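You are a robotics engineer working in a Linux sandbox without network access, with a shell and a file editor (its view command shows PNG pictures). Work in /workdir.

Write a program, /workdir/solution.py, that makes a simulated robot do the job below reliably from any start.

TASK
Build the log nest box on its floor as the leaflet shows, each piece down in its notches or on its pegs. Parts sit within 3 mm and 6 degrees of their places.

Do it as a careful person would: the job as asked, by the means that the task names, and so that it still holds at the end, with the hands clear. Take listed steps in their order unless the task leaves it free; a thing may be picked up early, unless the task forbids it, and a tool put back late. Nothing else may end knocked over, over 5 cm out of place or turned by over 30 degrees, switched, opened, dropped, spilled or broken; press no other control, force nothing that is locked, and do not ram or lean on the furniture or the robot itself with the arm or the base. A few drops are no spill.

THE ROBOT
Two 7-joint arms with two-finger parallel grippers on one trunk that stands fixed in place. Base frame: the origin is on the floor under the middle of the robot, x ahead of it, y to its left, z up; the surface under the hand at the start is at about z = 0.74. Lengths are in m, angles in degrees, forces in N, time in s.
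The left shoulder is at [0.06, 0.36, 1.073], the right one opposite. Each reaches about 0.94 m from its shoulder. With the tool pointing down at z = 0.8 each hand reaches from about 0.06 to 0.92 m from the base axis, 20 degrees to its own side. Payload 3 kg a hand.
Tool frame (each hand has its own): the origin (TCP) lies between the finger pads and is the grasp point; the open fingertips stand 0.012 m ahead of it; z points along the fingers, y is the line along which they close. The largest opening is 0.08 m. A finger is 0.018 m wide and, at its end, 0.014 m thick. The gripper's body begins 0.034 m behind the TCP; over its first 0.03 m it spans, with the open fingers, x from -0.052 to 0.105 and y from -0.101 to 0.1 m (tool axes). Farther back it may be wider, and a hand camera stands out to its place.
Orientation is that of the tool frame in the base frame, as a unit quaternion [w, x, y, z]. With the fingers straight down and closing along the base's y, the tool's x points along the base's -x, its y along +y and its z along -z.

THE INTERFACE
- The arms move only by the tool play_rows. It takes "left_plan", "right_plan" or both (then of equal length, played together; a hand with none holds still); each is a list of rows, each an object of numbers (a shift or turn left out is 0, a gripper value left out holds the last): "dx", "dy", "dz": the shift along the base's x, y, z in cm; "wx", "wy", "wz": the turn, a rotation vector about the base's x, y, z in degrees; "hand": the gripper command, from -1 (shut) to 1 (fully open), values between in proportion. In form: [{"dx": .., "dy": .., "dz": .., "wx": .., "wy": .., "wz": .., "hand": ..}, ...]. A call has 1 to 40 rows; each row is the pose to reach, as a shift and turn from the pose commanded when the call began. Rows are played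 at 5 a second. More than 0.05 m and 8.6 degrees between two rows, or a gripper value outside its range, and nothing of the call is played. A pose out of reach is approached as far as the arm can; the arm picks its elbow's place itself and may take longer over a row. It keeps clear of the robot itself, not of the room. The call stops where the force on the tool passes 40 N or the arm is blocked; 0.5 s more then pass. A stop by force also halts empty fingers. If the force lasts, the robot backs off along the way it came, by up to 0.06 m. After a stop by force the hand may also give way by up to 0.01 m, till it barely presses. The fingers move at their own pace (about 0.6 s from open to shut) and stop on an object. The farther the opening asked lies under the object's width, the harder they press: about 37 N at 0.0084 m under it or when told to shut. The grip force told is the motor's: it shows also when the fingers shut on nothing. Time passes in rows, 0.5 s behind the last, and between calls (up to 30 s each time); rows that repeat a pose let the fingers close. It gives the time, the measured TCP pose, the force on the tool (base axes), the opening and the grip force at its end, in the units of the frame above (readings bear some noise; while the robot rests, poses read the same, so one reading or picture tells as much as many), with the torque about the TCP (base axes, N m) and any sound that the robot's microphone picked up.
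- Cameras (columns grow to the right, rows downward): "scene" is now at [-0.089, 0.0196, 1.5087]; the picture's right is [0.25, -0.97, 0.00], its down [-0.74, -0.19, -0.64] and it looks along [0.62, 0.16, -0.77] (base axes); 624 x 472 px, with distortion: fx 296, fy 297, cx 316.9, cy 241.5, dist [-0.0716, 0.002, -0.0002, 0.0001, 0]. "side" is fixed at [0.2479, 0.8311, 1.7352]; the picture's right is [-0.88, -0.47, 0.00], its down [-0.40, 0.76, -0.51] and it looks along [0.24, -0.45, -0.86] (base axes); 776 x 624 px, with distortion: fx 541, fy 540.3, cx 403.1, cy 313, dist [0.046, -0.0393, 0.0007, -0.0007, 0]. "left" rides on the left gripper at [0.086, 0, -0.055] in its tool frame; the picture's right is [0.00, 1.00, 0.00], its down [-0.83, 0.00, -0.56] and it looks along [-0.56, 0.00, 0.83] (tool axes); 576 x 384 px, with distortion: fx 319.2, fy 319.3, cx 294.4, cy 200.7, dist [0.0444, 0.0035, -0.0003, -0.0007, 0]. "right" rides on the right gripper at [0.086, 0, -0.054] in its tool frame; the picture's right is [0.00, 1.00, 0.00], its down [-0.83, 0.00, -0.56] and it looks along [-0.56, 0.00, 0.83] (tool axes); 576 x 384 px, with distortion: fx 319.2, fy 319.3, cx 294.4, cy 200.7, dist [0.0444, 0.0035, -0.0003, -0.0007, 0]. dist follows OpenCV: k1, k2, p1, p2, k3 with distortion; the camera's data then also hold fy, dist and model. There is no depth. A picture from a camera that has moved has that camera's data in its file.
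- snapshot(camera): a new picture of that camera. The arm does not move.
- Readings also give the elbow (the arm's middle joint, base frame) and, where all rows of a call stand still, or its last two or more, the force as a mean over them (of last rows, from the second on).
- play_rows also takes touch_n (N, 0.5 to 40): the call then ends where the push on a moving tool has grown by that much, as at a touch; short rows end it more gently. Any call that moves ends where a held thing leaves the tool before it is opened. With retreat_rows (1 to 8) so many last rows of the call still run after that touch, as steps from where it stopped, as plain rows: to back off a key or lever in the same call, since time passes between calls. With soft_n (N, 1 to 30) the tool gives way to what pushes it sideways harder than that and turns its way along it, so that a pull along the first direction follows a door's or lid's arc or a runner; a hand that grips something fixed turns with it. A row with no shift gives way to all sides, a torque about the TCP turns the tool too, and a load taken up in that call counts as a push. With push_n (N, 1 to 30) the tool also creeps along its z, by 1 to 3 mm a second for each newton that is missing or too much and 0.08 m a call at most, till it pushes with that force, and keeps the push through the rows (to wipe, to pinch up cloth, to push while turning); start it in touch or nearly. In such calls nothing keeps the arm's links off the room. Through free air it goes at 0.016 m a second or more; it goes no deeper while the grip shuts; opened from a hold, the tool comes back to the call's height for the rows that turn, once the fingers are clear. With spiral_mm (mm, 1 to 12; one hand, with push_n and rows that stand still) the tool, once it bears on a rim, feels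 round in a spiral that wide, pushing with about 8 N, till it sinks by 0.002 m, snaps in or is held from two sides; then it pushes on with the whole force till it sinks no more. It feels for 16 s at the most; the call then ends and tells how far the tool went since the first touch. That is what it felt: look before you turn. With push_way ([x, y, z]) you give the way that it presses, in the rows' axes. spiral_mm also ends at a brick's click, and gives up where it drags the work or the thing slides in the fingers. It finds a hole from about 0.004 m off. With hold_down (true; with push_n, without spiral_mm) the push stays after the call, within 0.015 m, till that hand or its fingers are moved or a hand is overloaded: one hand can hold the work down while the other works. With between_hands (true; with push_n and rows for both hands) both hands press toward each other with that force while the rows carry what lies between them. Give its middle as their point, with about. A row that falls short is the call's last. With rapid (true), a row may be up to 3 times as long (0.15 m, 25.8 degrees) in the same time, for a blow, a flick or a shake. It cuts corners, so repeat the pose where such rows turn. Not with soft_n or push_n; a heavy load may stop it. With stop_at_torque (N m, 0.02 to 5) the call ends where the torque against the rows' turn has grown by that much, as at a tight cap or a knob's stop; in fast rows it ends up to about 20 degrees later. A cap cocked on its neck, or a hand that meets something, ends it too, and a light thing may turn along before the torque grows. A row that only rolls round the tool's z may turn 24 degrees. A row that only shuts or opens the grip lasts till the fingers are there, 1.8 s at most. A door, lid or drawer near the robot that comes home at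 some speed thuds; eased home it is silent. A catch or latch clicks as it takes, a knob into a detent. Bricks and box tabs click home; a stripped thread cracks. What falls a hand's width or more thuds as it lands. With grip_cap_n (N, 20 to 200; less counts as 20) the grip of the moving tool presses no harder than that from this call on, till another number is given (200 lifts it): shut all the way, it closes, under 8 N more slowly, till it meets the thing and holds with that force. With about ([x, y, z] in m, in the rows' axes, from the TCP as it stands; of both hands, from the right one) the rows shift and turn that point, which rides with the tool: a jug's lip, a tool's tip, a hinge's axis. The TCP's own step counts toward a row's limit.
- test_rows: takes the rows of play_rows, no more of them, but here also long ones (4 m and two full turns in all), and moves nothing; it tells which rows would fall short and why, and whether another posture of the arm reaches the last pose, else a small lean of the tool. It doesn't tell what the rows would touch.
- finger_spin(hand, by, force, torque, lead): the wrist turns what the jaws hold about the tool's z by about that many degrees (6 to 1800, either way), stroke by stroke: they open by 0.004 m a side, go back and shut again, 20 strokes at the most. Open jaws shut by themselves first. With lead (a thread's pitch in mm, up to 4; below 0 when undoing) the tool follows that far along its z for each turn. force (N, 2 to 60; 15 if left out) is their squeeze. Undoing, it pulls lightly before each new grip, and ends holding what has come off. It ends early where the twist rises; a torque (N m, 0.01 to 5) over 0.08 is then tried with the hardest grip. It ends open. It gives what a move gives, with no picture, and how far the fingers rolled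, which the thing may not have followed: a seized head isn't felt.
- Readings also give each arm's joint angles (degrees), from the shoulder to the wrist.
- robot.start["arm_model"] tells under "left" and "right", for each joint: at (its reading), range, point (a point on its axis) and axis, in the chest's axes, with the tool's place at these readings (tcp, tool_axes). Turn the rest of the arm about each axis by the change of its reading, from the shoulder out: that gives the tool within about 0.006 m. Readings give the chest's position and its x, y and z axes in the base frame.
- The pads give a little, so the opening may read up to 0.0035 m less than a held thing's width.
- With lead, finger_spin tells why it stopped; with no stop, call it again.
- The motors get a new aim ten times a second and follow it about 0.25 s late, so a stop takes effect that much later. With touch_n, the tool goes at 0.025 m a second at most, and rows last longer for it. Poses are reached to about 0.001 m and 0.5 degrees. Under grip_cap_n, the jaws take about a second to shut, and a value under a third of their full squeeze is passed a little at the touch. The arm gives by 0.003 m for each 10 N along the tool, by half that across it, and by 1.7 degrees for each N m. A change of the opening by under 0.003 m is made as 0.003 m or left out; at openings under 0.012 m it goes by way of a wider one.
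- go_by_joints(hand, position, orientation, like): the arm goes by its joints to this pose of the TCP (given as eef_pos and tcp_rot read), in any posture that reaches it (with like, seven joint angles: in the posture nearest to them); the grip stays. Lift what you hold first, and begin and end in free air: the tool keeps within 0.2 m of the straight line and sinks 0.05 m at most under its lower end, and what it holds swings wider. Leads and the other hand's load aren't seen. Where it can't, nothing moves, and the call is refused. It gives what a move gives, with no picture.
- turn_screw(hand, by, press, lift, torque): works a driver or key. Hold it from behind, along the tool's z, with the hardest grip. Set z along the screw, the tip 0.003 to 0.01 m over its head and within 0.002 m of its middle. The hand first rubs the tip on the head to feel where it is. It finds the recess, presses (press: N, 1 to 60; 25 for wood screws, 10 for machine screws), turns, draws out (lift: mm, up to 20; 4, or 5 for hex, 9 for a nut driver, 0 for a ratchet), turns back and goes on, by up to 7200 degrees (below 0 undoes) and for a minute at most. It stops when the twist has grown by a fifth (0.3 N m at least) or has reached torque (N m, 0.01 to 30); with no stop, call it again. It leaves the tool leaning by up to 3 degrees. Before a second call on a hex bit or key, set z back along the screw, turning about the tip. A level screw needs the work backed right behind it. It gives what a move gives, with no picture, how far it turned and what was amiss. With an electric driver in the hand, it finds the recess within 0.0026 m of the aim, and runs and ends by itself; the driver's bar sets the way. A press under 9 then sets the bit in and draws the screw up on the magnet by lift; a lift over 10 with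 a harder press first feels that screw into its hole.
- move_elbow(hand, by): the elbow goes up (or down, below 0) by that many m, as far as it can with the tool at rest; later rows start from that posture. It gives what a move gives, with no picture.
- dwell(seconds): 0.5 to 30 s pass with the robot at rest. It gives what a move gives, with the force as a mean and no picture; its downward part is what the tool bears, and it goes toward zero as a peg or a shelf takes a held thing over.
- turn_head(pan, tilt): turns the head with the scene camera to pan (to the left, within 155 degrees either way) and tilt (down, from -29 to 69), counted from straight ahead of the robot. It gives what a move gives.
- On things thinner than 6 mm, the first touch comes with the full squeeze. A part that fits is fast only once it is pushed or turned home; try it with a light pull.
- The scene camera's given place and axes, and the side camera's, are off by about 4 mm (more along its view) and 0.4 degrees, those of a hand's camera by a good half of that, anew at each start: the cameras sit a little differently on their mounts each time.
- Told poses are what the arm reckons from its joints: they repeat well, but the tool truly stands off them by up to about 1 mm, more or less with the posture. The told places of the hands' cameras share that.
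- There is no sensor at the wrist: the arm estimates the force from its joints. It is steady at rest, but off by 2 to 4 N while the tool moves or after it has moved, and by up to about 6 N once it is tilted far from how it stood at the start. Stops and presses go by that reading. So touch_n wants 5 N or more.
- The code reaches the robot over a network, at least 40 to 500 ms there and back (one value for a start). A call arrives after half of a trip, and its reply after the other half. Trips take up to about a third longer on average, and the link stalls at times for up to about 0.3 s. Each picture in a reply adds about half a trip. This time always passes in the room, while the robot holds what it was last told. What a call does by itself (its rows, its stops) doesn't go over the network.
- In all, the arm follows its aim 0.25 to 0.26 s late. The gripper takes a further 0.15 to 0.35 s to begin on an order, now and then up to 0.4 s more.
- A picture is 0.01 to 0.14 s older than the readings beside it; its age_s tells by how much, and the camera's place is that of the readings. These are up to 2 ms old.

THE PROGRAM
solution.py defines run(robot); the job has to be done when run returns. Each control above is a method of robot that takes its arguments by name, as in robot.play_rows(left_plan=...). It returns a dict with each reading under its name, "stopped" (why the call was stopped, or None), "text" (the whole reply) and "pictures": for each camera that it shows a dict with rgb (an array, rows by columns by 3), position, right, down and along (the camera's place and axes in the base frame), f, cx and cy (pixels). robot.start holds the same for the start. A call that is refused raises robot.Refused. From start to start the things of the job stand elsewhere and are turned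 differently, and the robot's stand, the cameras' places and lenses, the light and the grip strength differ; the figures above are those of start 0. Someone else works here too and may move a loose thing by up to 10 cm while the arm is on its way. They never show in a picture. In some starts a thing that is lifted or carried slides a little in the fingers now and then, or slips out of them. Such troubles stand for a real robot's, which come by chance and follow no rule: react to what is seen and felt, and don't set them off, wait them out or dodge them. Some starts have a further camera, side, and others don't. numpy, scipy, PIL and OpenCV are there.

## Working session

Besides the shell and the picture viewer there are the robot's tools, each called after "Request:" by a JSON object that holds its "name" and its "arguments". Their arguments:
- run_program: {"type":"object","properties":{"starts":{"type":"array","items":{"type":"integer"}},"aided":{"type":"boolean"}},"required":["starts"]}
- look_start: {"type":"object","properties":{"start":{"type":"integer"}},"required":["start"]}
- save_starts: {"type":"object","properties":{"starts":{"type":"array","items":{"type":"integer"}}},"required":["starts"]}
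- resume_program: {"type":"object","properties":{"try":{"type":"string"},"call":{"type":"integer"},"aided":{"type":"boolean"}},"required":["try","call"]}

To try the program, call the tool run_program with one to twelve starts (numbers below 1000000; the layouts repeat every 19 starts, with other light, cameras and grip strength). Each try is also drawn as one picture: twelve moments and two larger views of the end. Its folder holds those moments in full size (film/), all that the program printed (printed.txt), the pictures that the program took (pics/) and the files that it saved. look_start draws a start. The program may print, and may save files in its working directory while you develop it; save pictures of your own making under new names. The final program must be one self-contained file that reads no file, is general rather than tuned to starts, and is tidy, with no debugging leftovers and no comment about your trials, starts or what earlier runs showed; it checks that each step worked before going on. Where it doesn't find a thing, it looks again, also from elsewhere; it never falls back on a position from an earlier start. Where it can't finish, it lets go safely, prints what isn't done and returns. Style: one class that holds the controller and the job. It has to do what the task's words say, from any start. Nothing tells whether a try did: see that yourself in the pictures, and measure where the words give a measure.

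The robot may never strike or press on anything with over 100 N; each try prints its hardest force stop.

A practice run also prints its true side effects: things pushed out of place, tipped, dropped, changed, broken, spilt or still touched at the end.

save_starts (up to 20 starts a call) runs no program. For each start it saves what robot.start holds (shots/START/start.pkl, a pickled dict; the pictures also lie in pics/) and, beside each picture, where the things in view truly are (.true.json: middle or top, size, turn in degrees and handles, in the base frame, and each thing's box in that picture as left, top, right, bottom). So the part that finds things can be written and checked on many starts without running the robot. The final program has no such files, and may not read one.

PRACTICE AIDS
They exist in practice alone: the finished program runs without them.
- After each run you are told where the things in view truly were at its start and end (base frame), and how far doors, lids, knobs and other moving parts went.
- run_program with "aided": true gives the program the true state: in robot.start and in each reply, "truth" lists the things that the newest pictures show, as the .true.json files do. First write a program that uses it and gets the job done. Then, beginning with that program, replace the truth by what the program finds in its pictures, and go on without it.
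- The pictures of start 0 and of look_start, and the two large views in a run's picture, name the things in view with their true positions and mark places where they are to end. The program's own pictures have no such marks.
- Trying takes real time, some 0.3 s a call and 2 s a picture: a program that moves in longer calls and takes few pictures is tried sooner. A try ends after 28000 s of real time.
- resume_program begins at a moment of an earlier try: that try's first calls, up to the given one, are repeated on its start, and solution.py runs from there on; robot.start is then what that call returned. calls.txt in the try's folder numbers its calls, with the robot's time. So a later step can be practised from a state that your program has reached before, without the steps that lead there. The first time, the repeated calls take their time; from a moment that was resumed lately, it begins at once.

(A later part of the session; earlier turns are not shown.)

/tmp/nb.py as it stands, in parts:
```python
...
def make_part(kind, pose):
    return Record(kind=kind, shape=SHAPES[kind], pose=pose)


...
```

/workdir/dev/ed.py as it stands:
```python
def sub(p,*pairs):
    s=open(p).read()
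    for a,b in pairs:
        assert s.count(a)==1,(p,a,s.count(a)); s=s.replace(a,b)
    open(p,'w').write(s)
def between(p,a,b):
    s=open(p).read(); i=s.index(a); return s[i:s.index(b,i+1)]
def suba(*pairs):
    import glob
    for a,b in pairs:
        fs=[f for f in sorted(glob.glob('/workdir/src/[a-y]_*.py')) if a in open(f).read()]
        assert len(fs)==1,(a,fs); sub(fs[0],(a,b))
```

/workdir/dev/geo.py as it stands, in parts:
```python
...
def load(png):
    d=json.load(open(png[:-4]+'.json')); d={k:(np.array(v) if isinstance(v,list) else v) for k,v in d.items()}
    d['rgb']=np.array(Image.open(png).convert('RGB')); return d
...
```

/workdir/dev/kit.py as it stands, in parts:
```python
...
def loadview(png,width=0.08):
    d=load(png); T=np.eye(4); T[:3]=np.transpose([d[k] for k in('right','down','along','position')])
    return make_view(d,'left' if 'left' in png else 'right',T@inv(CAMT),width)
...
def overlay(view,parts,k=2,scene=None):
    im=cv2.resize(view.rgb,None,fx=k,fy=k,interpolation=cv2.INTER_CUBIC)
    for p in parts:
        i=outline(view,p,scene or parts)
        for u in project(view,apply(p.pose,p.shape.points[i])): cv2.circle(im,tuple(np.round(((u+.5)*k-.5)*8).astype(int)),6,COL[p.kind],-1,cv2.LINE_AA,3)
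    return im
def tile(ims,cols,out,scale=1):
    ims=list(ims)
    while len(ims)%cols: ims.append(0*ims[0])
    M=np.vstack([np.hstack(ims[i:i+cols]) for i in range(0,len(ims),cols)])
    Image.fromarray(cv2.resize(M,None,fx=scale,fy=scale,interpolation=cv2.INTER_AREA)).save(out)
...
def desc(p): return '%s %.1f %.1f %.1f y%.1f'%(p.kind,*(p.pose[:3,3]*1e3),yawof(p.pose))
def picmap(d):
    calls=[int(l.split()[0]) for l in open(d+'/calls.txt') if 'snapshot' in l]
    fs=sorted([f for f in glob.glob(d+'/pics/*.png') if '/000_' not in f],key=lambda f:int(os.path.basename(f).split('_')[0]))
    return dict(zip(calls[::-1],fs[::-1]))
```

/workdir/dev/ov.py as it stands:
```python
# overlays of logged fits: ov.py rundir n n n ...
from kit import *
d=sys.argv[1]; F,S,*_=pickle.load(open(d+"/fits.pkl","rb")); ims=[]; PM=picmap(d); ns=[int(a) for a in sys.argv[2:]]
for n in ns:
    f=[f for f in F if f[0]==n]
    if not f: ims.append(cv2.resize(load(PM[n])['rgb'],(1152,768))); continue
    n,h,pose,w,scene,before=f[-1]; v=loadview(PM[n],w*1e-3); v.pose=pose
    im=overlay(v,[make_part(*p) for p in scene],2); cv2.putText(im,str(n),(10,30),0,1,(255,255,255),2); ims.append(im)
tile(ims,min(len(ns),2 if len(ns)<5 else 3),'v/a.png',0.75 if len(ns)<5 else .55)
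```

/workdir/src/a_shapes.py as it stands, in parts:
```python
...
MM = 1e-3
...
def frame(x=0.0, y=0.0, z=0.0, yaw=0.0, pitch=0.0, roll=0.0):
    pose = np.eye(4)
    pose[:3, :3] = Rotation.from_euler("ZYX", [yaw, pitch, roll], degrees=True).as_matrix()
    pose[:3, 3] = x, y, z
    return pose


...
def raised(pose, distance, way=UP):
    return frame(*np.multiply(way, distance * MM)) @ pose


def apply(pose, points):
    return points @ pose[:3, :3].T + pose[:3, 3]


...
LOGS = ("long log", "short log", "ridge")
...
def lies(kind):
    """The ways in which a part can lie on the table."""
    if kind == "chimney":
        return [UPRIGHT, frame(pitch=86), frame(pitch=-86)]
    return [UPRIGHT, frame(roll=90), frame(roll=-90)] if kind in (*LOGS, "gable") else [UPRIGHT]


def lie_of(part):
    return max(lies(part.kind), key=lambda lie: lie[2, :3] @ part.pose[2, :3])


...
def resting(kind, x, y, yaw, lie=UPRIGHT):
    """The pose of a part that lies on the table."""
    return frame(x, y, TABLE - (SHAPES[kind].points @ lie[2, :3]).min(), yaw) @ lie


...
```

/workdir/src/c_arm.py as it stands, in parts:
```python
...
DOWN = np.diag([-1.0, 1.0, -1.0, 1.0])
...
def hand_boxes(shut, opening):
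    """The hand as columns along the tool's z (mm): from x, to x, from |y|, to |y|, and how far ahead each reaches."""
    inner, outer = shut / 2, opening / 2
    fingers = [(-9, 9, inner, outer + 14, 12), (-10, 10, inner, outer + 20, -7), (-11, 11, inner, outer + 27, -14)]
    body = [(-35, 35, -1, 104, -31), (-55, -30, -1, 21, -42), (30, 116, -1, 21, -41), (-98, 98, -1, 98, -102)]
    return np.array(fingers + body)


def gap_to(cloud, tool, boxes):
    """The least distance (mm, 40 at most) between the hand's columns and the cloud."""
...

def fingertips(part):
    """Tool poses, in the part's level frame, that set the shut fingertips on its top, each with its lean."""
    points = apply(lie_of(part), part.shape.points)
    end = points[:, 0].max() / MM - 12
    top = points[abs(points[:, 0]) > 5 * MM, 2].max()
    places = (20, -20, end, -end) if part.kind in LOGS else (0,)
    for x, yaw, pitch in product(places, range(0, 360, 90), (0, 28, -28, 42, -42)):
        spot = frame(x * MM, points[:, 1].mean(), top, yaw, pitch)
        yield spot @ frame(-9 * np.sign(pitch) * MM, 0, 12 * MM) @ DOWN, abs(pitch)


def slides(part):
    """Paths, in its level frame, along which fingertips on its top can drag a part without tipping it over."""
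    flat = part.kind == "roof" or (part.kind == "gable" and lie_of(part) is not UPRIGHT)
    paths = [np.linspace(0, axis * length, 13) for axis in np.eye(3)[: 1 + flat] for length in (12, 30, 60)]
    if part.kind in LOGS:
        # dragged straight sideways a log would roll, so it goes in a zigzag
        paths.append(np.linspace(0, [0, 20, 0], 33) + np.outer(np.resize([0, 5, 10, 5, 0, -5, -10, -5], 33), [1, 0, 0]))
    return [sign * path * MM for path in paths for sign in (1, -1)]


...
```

Request:
{"name": "resume_program", "arguments": {"try": "030_start56", "call": 39}}

```text
start 56: the program ran to its end; ended at 385 s after 126 calls; force stops 0; side effects: none; picture: runs/032_start56/film.png
truly, at the start (base frame, m): nest box floor middle [0.568, 0.19, 0.755], turned 168.0 degrees; long notched log middle [0.435, 0.414, 0.751], turned -95.0 degrees; long notched log middle [0.494, 0.45, 0.751], turned -89.0 degrees; short notched log middle [0.438, -0.011, 0.751], turned -86.0 degrees; short notched log middle [0.512, -0.016, 0.751], turned -89.0 degrees; long notched log middle [0.543, 0.415, 0.751], turned -93.0 degrees; long notched log middle [0.593, 0.416, 0.751], turned -90.0 degrees; short notched log middle [0.589, -0.28, 0.751], turned 0.0 degrees; short notched log middle [0.809, -0.062, 0.751], turned -87.0 degrees; long notched log middle [0.64, 0.422, 0.751], turned -86.0 degrees; long notched log middle [0.69, 0.427, 0.751], turned -93.0 degrees; short notched log middle [0.629, -0.1, 0.751], turned 86.0 degrees; short notched log middle [0.702, -0.03, 0.751], turned -83.0 degrees; long notched log middle [0.74, 0.435, 0.751], turned -90.0 degrees; long notched log middle [0.871, 0.445, 0.751], turned 94.0 degrees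; holed gable middle [0.523, -0.168, 0.771], turned 128.0 degrees
truly, at the end (base frame, m): nest box floor middle [0.568, 0.19, 0.755], turned 168.0 degrees; long notched log middle [0.578, 0.237, 0.771], turned 168.0 degrees; long notched log middle [0.494, 0.45, 0.751], turned -89.0 degrees; short notched log middle [0.438, -0.011, 0.751], turned -86.0 degrees; short notched log middle [0.512, -0.016, 0.751], turned -89.0 degrees; long notched log middle [0.543, 0.415, 0.751], turned -93.0 degrees; long notched log middle [0.593, 0.416, 0.751], turned -90.0 degrees; short notched log middle [0.589, -0.28, 0.751], turned 0.0 degrees; short notched log middle [0.809, -0.062, 0.751], turned -87.0 degrees; long notched log middle [0.64, 0.422, 0.751], turned -86.0 degrees; long notched log middle [0.69, 0.427, 0.751], turned -93.0 degrees; short notched log middle [0.629, -0.1, 0.751], turned 86.0 degrees; short notched log middle [0.702, -0.03, 0.751], turned -83.0 degrees; long notched log middle [0.74, 0.435, 0.751], turned -90.0 degrees; long notched log middle [0.871, 0.445, 0.751], turned 94.0 degrees; holed gable middle [0.523, -0.168, 0.771], turned 128.0 degrees
[44] Piece 1: the roof does not lie as expected.
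[82] Piece 1: the roof does not lie as expected.
~~~~^^
  File "solution.py", line 1541, in build_next
    self.carry_out(self.plan_next())
                   ~~~~~~~~~~~~~~^^
  File "solution.py", line 1638, in plan_next
    if len(s.house) > DEV_STOP: raise KeyError('stop')
                                ^^^^^^^^^^^^^^^^^^^^^^
KeyError: 'stop'

built 1 real 228
```

```bash
cd /workdir && cut -c1-200 runs/032_start56/log.txt | head -16
```

```text
[29 137s] survey from 0 house 0 {'gable': 2, 'long log': 8, 'short log': 6, 'ridge': 1, 'roof': 2, 'chimney': 1} [0.74 0.8  0.81 0.82] 18s
[31 158s] == test shove left roof [0.599 0.705] -> [0.606 0.695] [ 0.   0.  31.5  0.  -0.  -0. ]
[33 161s]    fit roof [-0.2  0.3  0.1  0.  -0.  -0. ] like 0.92 agr 0.94 amt 266 
[37 172s]    fit roof [ 0.   0.7 -0.1  0.  -0.  -0.1] like 0.93 agr 0.95 amt 266 
[38 172s] == test shove left roof [0.764 0.216] -> [0.752 0.216] [  0.   -2.3  34.3 -22.   22.   88. ]
[40 181s]    fit roof [-0.2  0.4 -0.5  0.  -0.   0. ] like 0.97 agr 0.98 amt 385 
[44 192s]    fit roof [-0.8  4.7 -0.3  0.  -0.  -0.1] like 0.46 agr 0.40 amt 386 
[44 192s] PRINT Piece 1: the roof does not lie as expected.
[73 238s] survey from 44 house 0 {'gable': 2, 'long log': 8, 'short log': 6, 'ridge': 1, 'roof': 2, 'chimney': 1} [0.77 0.81 0.82 0.83] 18s
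[75 261s] UNWIND right [-20.3, -21.0, -19.9, 135.7, -5.9, 80.2, 5.9]
[76 261s] == test shove left roof [0.762 0.216] -> [0.75  0.215] [  0.    1.3  34.4 -32.9  32.9  85.6]
[78 268s]    fit roof [-0.2  0.  -0.2  0.  -0.  -0.1] like 0.93 agr 0.93 amt 385 
[82 279s]    fit roof [-0.2 -0.4 -0.4 -0.  -0.  -0.1] like 0.39 agr 0.30 amt 386 
[82 279s] PRINT Piece 1: the roof does not lie as expected.
[111 326s] survey from 82 house 0 {'long log': 8, 'gable': 2, 'short log': 6, 'roof': 2, 'ridge': 1, 'chimney': 1} [0.7  0.77 0.81 0.82] 27s
[113 359s] == step 1 build_in left long log [0.436 0.415] -> [0.579 0.238] cost 7.4 open 38 grip [-18.    0.    4.5   0.    0.    0. ] 4s
```

```bash
cd /workdir && cat > /tmp/a.py <<'EOF'
import pickle,numpy as np
for d,ns in (('032',(34,35,36,41,42,43,79,80,81)),('031',(34,35,36,42,43,44,51,52,53,60,61,62))):
    F,S,TR,TO=pickle.load(open('/workdir/runs/%s_start56/fits.pkl'%d,'rb'))
    for n in ns:
        if n in TO: print(d,n,TO[n][1],TO[n][3],TO[n][4])
EOF
python3 /tmp/a.py; python3 dev/ov.py runs/032_start56 40 44
```

```text
032 34 [0.5987, 0.7058, 0.7732] 0.0 [-1.0, -1.2, -0.1]
032 35 [0.6053, 0.6967, 0.7722] 0.0 [-2.7, 1.7, 2.8]
032 36 [0.6054, 0.6952, 0.8602] 0.0 [-0.9, -0.6, 0.6]
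032 41 [0.7661, 0.2167, 0.7749] 0.0 [-1.3, -2.1, 2.5]
032 42 [0.7551, 0.2154, 0.7746] 0.0 [-0.8, -0.5, 6.7]
032 43 [0.7115, 0.2152, 0.8514] 0.0 [-0.1, -2.2, 0.1]
032 79 [0.7611, 0.2153, 0.7752] 0.0 [-1.9, 0.6, 0.2]
032 80 [0.748, 0.2157, 0.7728] 0.0 [-1.8, -1.3, 0.4]
032 81 [0.6879, 0.2137, 0.8392] 0.0 [-2.2, -1.0, 1.0]
031 34 [0.8725, 0.4649, 0.7767] 0.0 [-1.6, -0.4, 0.7]
031 35 [0.8539, 0.4638, 0.7768] 0.0 [1.1, -2.1, 3.2]
031 36 [0.8115, 0.4618, 0.854] 0.0 [0.1, 0.1, 1.1]
031 42 [0.8538, 0.4248, 0.777] 0.0 [-3.4, -1.3, 1.5]
031 43 [0.8342, 0.4217, 0.7767] 0.0 [-0.4, -1.2, 5.7]
031 44 [0.7739, 0.4187, 0.8415] 0.0 [-2.2, -1.5, 0.5]
031 51 [0.4474, -0.0735, 0.7774] 0.0 [-1.3, 1.8, 1.2]
031 52 [0.4665, -0.0717, 0.7768] 0.0 [1.0, 2.0, 6.3]
031 53 [0.4243, -0.0751, 0.8545] 0.0 [1.9, 0.8, 0.3]
031 60 [0.7412, 0.4156, 0.7741] 0.0 [-1.6, -2.7, -0.5]
031 61 [0.7615, 0.4155, 0.774] 0.0 [-1.1, 0.3, 2.9]
031 62 [0.7605, 0.4157, 0.8625] 0.0 [0.0, 0.2, 1.4]Traceback (most recent call last):
  File "/workdir/dev/ov.py", line 7, in <module>
    n,h,pose,w,scene,before=f[-1]; v=loadview(PM[n],w*1e-3); v.pose=pose
                                              ~~^^^
KeyError: 40
```

View /workdir/v/a.png

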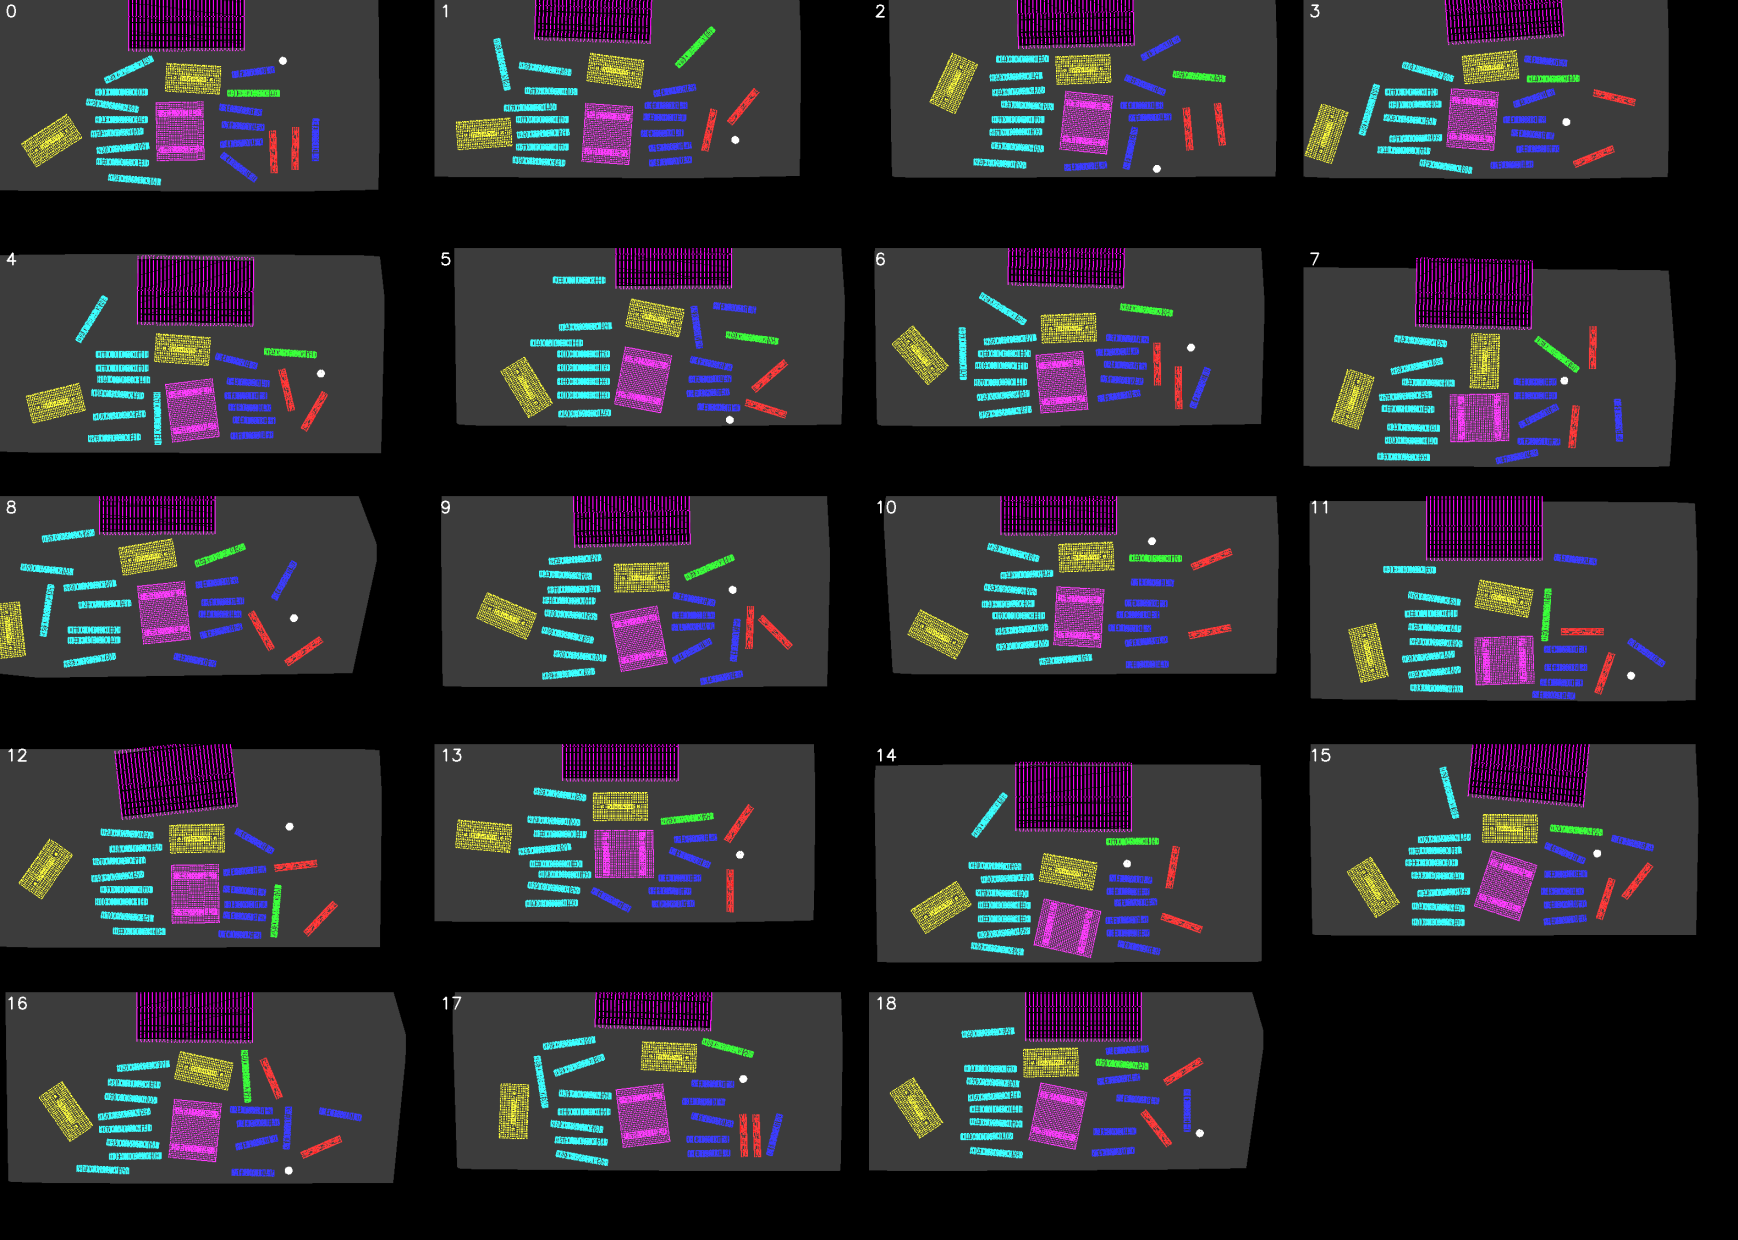

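```bash
cd /workdir && cat > /tmp/a.py <<'EOF'
import sys; sys.path.insert(0,'/workdir/dev')
from kit import *
d='runs/032_start56'; F,S,TR,TO=pickle.load(open(d+'/fits.pkl','rb')); PM=picmap(d); ims=[]
for k,s in S: print(k,[desc(make_part(*p)) for p in s['loose'] if p[0]=='roof'])
for n in (40,44,78,82):
    _,h,pose,w,scene,before=[f for f in F if f[0]==n][-1]; v=loadview(PM[n+39],w*1e-3); v.pose=pose
    ims.append(overlay(v,[make_part(*p) for p in scene],2))
tile(ims,2,'v/a.png',0.7)
EOF
python3 /tmp/a.py
```

```text
29 ['roof 764.4 216.4 740.6 y91.4', 'roof 599.1 705.4 740.7 y33.3']
37 ['roof 764.4 216.4 740.6 y91.4', 'roof 605.4 696.0 740.6 y33.3']
73 ['roof 605.6 696.4 739.8 y33.2', 'roof 761.9 215.8 740.6 y91.4']
111 ['roof 760.3 216.0 740.4 y91.4', 'roof 605.5 696.1 740.4 y33.3']
126 ['roof 760.3 216.0 740.4 y91.4', 'roof 605.5 696.1 740.4 y33.3']
126 ['roof 760.3 216.0 740.4 y91.4', 'roof 605.5 696.1 740.4 y33.3']
```

View /workdir/v/a.png

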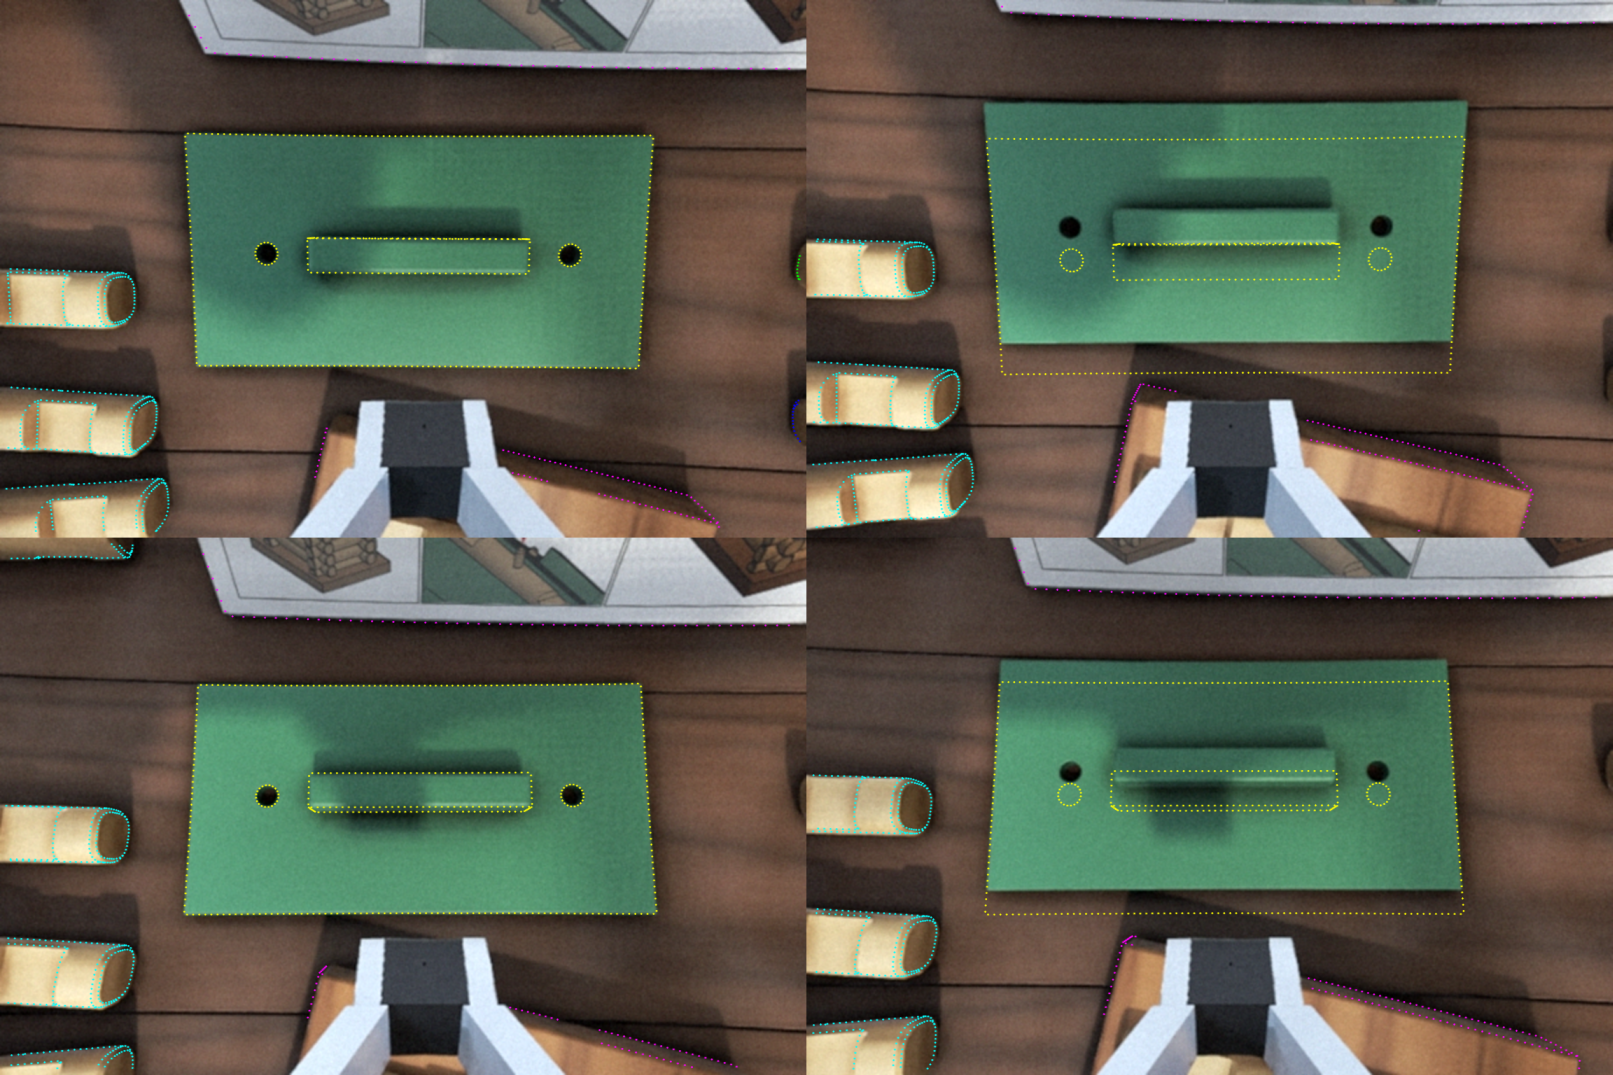

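```bash
cd /workdir && cat > /tmp/e1.py <<'EOF'
import sys; sys.path.insert(0,'/workdir/dev')
from ed import *
f='src/a_shapes.py' if 'def fingertips' in open('src/a_shapes.py').read() else 'src/c_arm.py'
suba(
(between(f,'def fingertips(part)','def slides'),
'''def fingertips(part):
    """Tool poses, in the part's level frame, that set the shut fingertips on a broad face, each with its lean."""
    points = apply(lie_of(part), part.shape.cloud)
    middle, top, end = points[:, 1].mean(), points[abs(points[:, 0]) > 5 * MM, 2].max(), points[:, 0].max() - 12 * MM
    spots = [(x, middle, top) for x in ((20 * MM, -20 * MM, end, -end) if part.kind in LOGS else (0,))]
    if part.kind == "roof":
        spots = [(0, side * 32 * MM, 6 * MM) for side in (1, -1)]
    for spot, yaw, pitch in product(spots, range(0, 360, 90), (0, 28, -28, 42, -42)):
        tips = frame(*spot, yaw, pitch) @ frame(-9 * np.sign(pitch) * MM, 0, 12 * MM) @ DOWN
        if gap_to(points, raised(tips, 2), hand_boxes(0, 0)) > 0:
            yield tips, abs(pitch)


'''))
EOF
python3 /tmp/e1.py; cat > /tmp/a.py <<'EOF'
import sys; sys.path.insert(0,'/workdir/dev')
from kit import *
for k in ('long log','short log','ridge','gable','roof'):
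    for lie in lies(k):
        p=make_part(k,resting(k,.5,0,0,lie)); T=list(fingertips(p)); print(k,len(T),Counter(t[1] for t in T),(T[0][0][:3,3]*1e3).round(1))
EOF
python3 /tmp/a.py; sed -i "s/^DEV_SHOVE = .*/DEV_SHOVE = [('roof', 0), ('roof', 28), ('roof', 42)]/" src/z_dev.py && cat src/?_*.py > solution.py
```

```text
long log 75 Counter({28: 31, 42: 28, 0: 16}) [20.   0.1 23. ]
long log 75 Counter({28: 31, 42: 28, 0: 16}) [20.  0. 23.]
long log 75 Counter({28: 31, 42: 28, 0: 16}) [20. -0. 23.]
short log 76 Counter({28: 32, 42: 28, 0: 16}) [20.   0.1 23. ]
short log 74 Counter({28: 30, 42: 28, 0: 16}) [20.   0.1 23. ]
short log 74 Counter({28: 30, 42: 28, 0: 16}) [20.  -0.1 23. ]
ridge 75 Counter({28: 31, 42: 28, 0: 16}) [20.   0.1 23. ]
ridge 75 Counter({28: 31, 42: 28, 0: 16}) [20.  -0.3 23. ]
ridge 75 Counter({28: 31, 42: 28, 0: 16}) [20.   0.3 23. ]
gable 20 Counter({28: 8, 42: 8, 0: 4}) [ 0.  -0.5 73.6]
gable 20 Counter({28: 8, 42: 8, 0: 4}) [  0.  -24.1  23. ]
gable 20 Counter({28: 8, 42: 8, 0: 4}) [ 0.  24.1 23. ]
roof 34 Counter({28: 16, 42: 10, 0: 8}) [ 0. 32. 18.]
```

Request:
{"name": "resume_program", "arguments": {"try": "030_start56", "call": 39}}

```text
start 56: the program ran to its end; ended at 183 s after 44 calls; force stops 0; side effects: none; picture: runs/033_start56/film.png
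truly, at the start (base frame, m): nest box floor middle [0.568, 0.19, 0.755], turned 168.0 degrees; long notched log middle [0.435, 0.414, 0.751], turned -95.0 degrees; long notched log middle [0.494, 0.45, 0.751], turned -89.0 degrees; short notched log middle [0.438, -0.011, 0.751], turned -86.0 degrees; short notched log middle [0.512, -0.016, 0.751], turned -89.0 degrees; long notched log middle [0.543, 0.415, 0.751], turned -93.0 degrees; long notched log middle [0.593, 0.416, 0.751], turned -90.0 degrees; short notched log middle [0.589, -0.28, 0.751], turned 0.0 degrees; short notched log middle [0.809, -0.062, 0.751], turned -87.0 degrees; long notched log middle [0.64, 0.422, 0.751], turned -86.0 degrees; long notched log middle [0.69, 0.427, 0.751], turned -93.0 degrees; short notched log middle [0.629, -0.1, 0.751], turned 86.0 degrees; short notched log middle [0.702, -0.03, 0.751], turned -83.0 degrees; long notched log middle [0.74, 0.435, 0.751], turned -90.0 degrees; long notched log middle [0.871, 0.445, 0.751], turned 94.0 degrees; holed gable middle [0.523, -0.168, 0.771], turned 128.0 degrees
truly, at the end (base frame, m): nest box floor middle [0.568, 0.19, 0.755], turned 168.0 degrees; long notched log middle [0.435, 0.414, 0.751], turned -95.0 degrees; long notched log middle [0.494, 0.45, 0.751], turned -89.0 degrees; short notched log middle [0.438, -0.011, 0.751], turned -86.0 degrees; short notched log middle [0.512, -0.016, 0.751], turned -89.0 degrees; long notched log middle [0.543, 0.415, 0.751], turned -93.0 degrees; long notched log middle [0.593, 0.416, 0.751], turned -90.0 degrees; short notched log middle [0.589, -0.28, 0.751], turned 0.0 degrees; short notched log middle [0.809, -0.062, 0.751], turned -87.0 degrees; long notched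 log middle [0.64, 0.422, 0.751], turned -86.0 degrees; long notched log middle [0.69, 0.427, 0.751], turned -93.0 degrees; short notched log middle [0.629, -0.1, 0.751], turned 86.0 degrees; short notched log middle [0.702, -0.03, 0.751], turned -83.0 degrees; long notched log middle [0.74, 0.435, 0.751], turned -90.0 degrees; long notched log middle [0.871, 0.445, 0.751], turned 94.0 degrees; holed gable middle [0.523, -0.168, 0.771], turned 128.0 degrees
n plan_next
    try: plan = next(filter(None, (s.plan_shove(p) for p in sorted(s.loose, key=lambda p: -distance(p, s.house[0])) if p.kind == kind)))
                ~~~~^^^^^^^^^^^^^^^^^^^^^^^^^^^^^^^^^^^^^^^^^^^^^^^^^^^^^^^^^^^^^^^^^^^^^^^^^^^^^^^^^^^^^^^^^^^^^^^^^^^^^^^^^^^^^^^^^^^^
StopIteration

built 0 real 64
```

```bash
cd /workdir && cut -c1-200 runs/033_start56/log.txt | head -14
```

```text
[29 136s] survey from 0 house 0 {'long log': 8, 'gable': 2, 'short log': 6, 'ridge': 1, 'roof': 2, 'chimney': 1} [0.75 0.81 0.83 0.83] 14s
[31 153s] == test shove left roof [0.599 0.705] -> [0.606 0.695] [ 0. 32. 18. -0.  0.  0.]
[33 156s]    fit roof [-0.5  0.3 -0.4  0.  -0.   0. ] like 0.85 agr 0.89 amt 289 
[37 167s]    fit roof [-0.7  2.  -0.3  0.  -0.   0.1] like 0.86 agr 0.89 amt 289 
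[38 167s] == test shove left roof [0.764 0.217] -> [0.752 0.216] [-2.3 32.  20.8  0.  28.   0. ]
[40 172s]    fit roof [-0.   0.3  0.1  0.  -0.  -0.1] like 0.77 agr 0.84 amt 277 
[44 183s]    fit roof [ 0.3  0.2  0.2  0.  -0.  -0.1] like 0.75 agr 0.88 amt 278 
[44 183s] Traceback (most recent call last):
  File "solution.py", line 1698, in run
    job.build(); job.finish()
    ~~~~~~~~~^^
  File "solution.py", line 1558, in build
    while len(self.house) <= len(STEPS) and self.build_next():
                                            ~~~~~~~~~~~~~~~^^
```

```bash
cd /workdir && sed -i "s/^DEV_RESUME = .*/DEV_RESUME = None/; s/^DEV_STOP = .*/DEV_STOP = 99/; s/^DEV_SHOVE = .*/DEV_SHOVE = []/" src/z_dev.py && cat src/?_*.py > solution.py && tail -8 solution.py && awk 'length>120' src/[a-y]_*.py | head; rm -rf runs/03[123]_*/pics; df -h /workdir | tail -1; (OMP_NUM_THREADS=1 nice python3 dev/mc.py 76 190 > /tmp/mcA.txt 2>&1 &)
```

```text
DEV_SEED = 0
DEV_AROUND = (99,)
DEV_RESUME = None
DEV_STOP = 99
TOPPLE = []
DEV_SHOVE = []
DEV_DROPS = []
/dev/vda        252G  2.3G   79G   3% /
```

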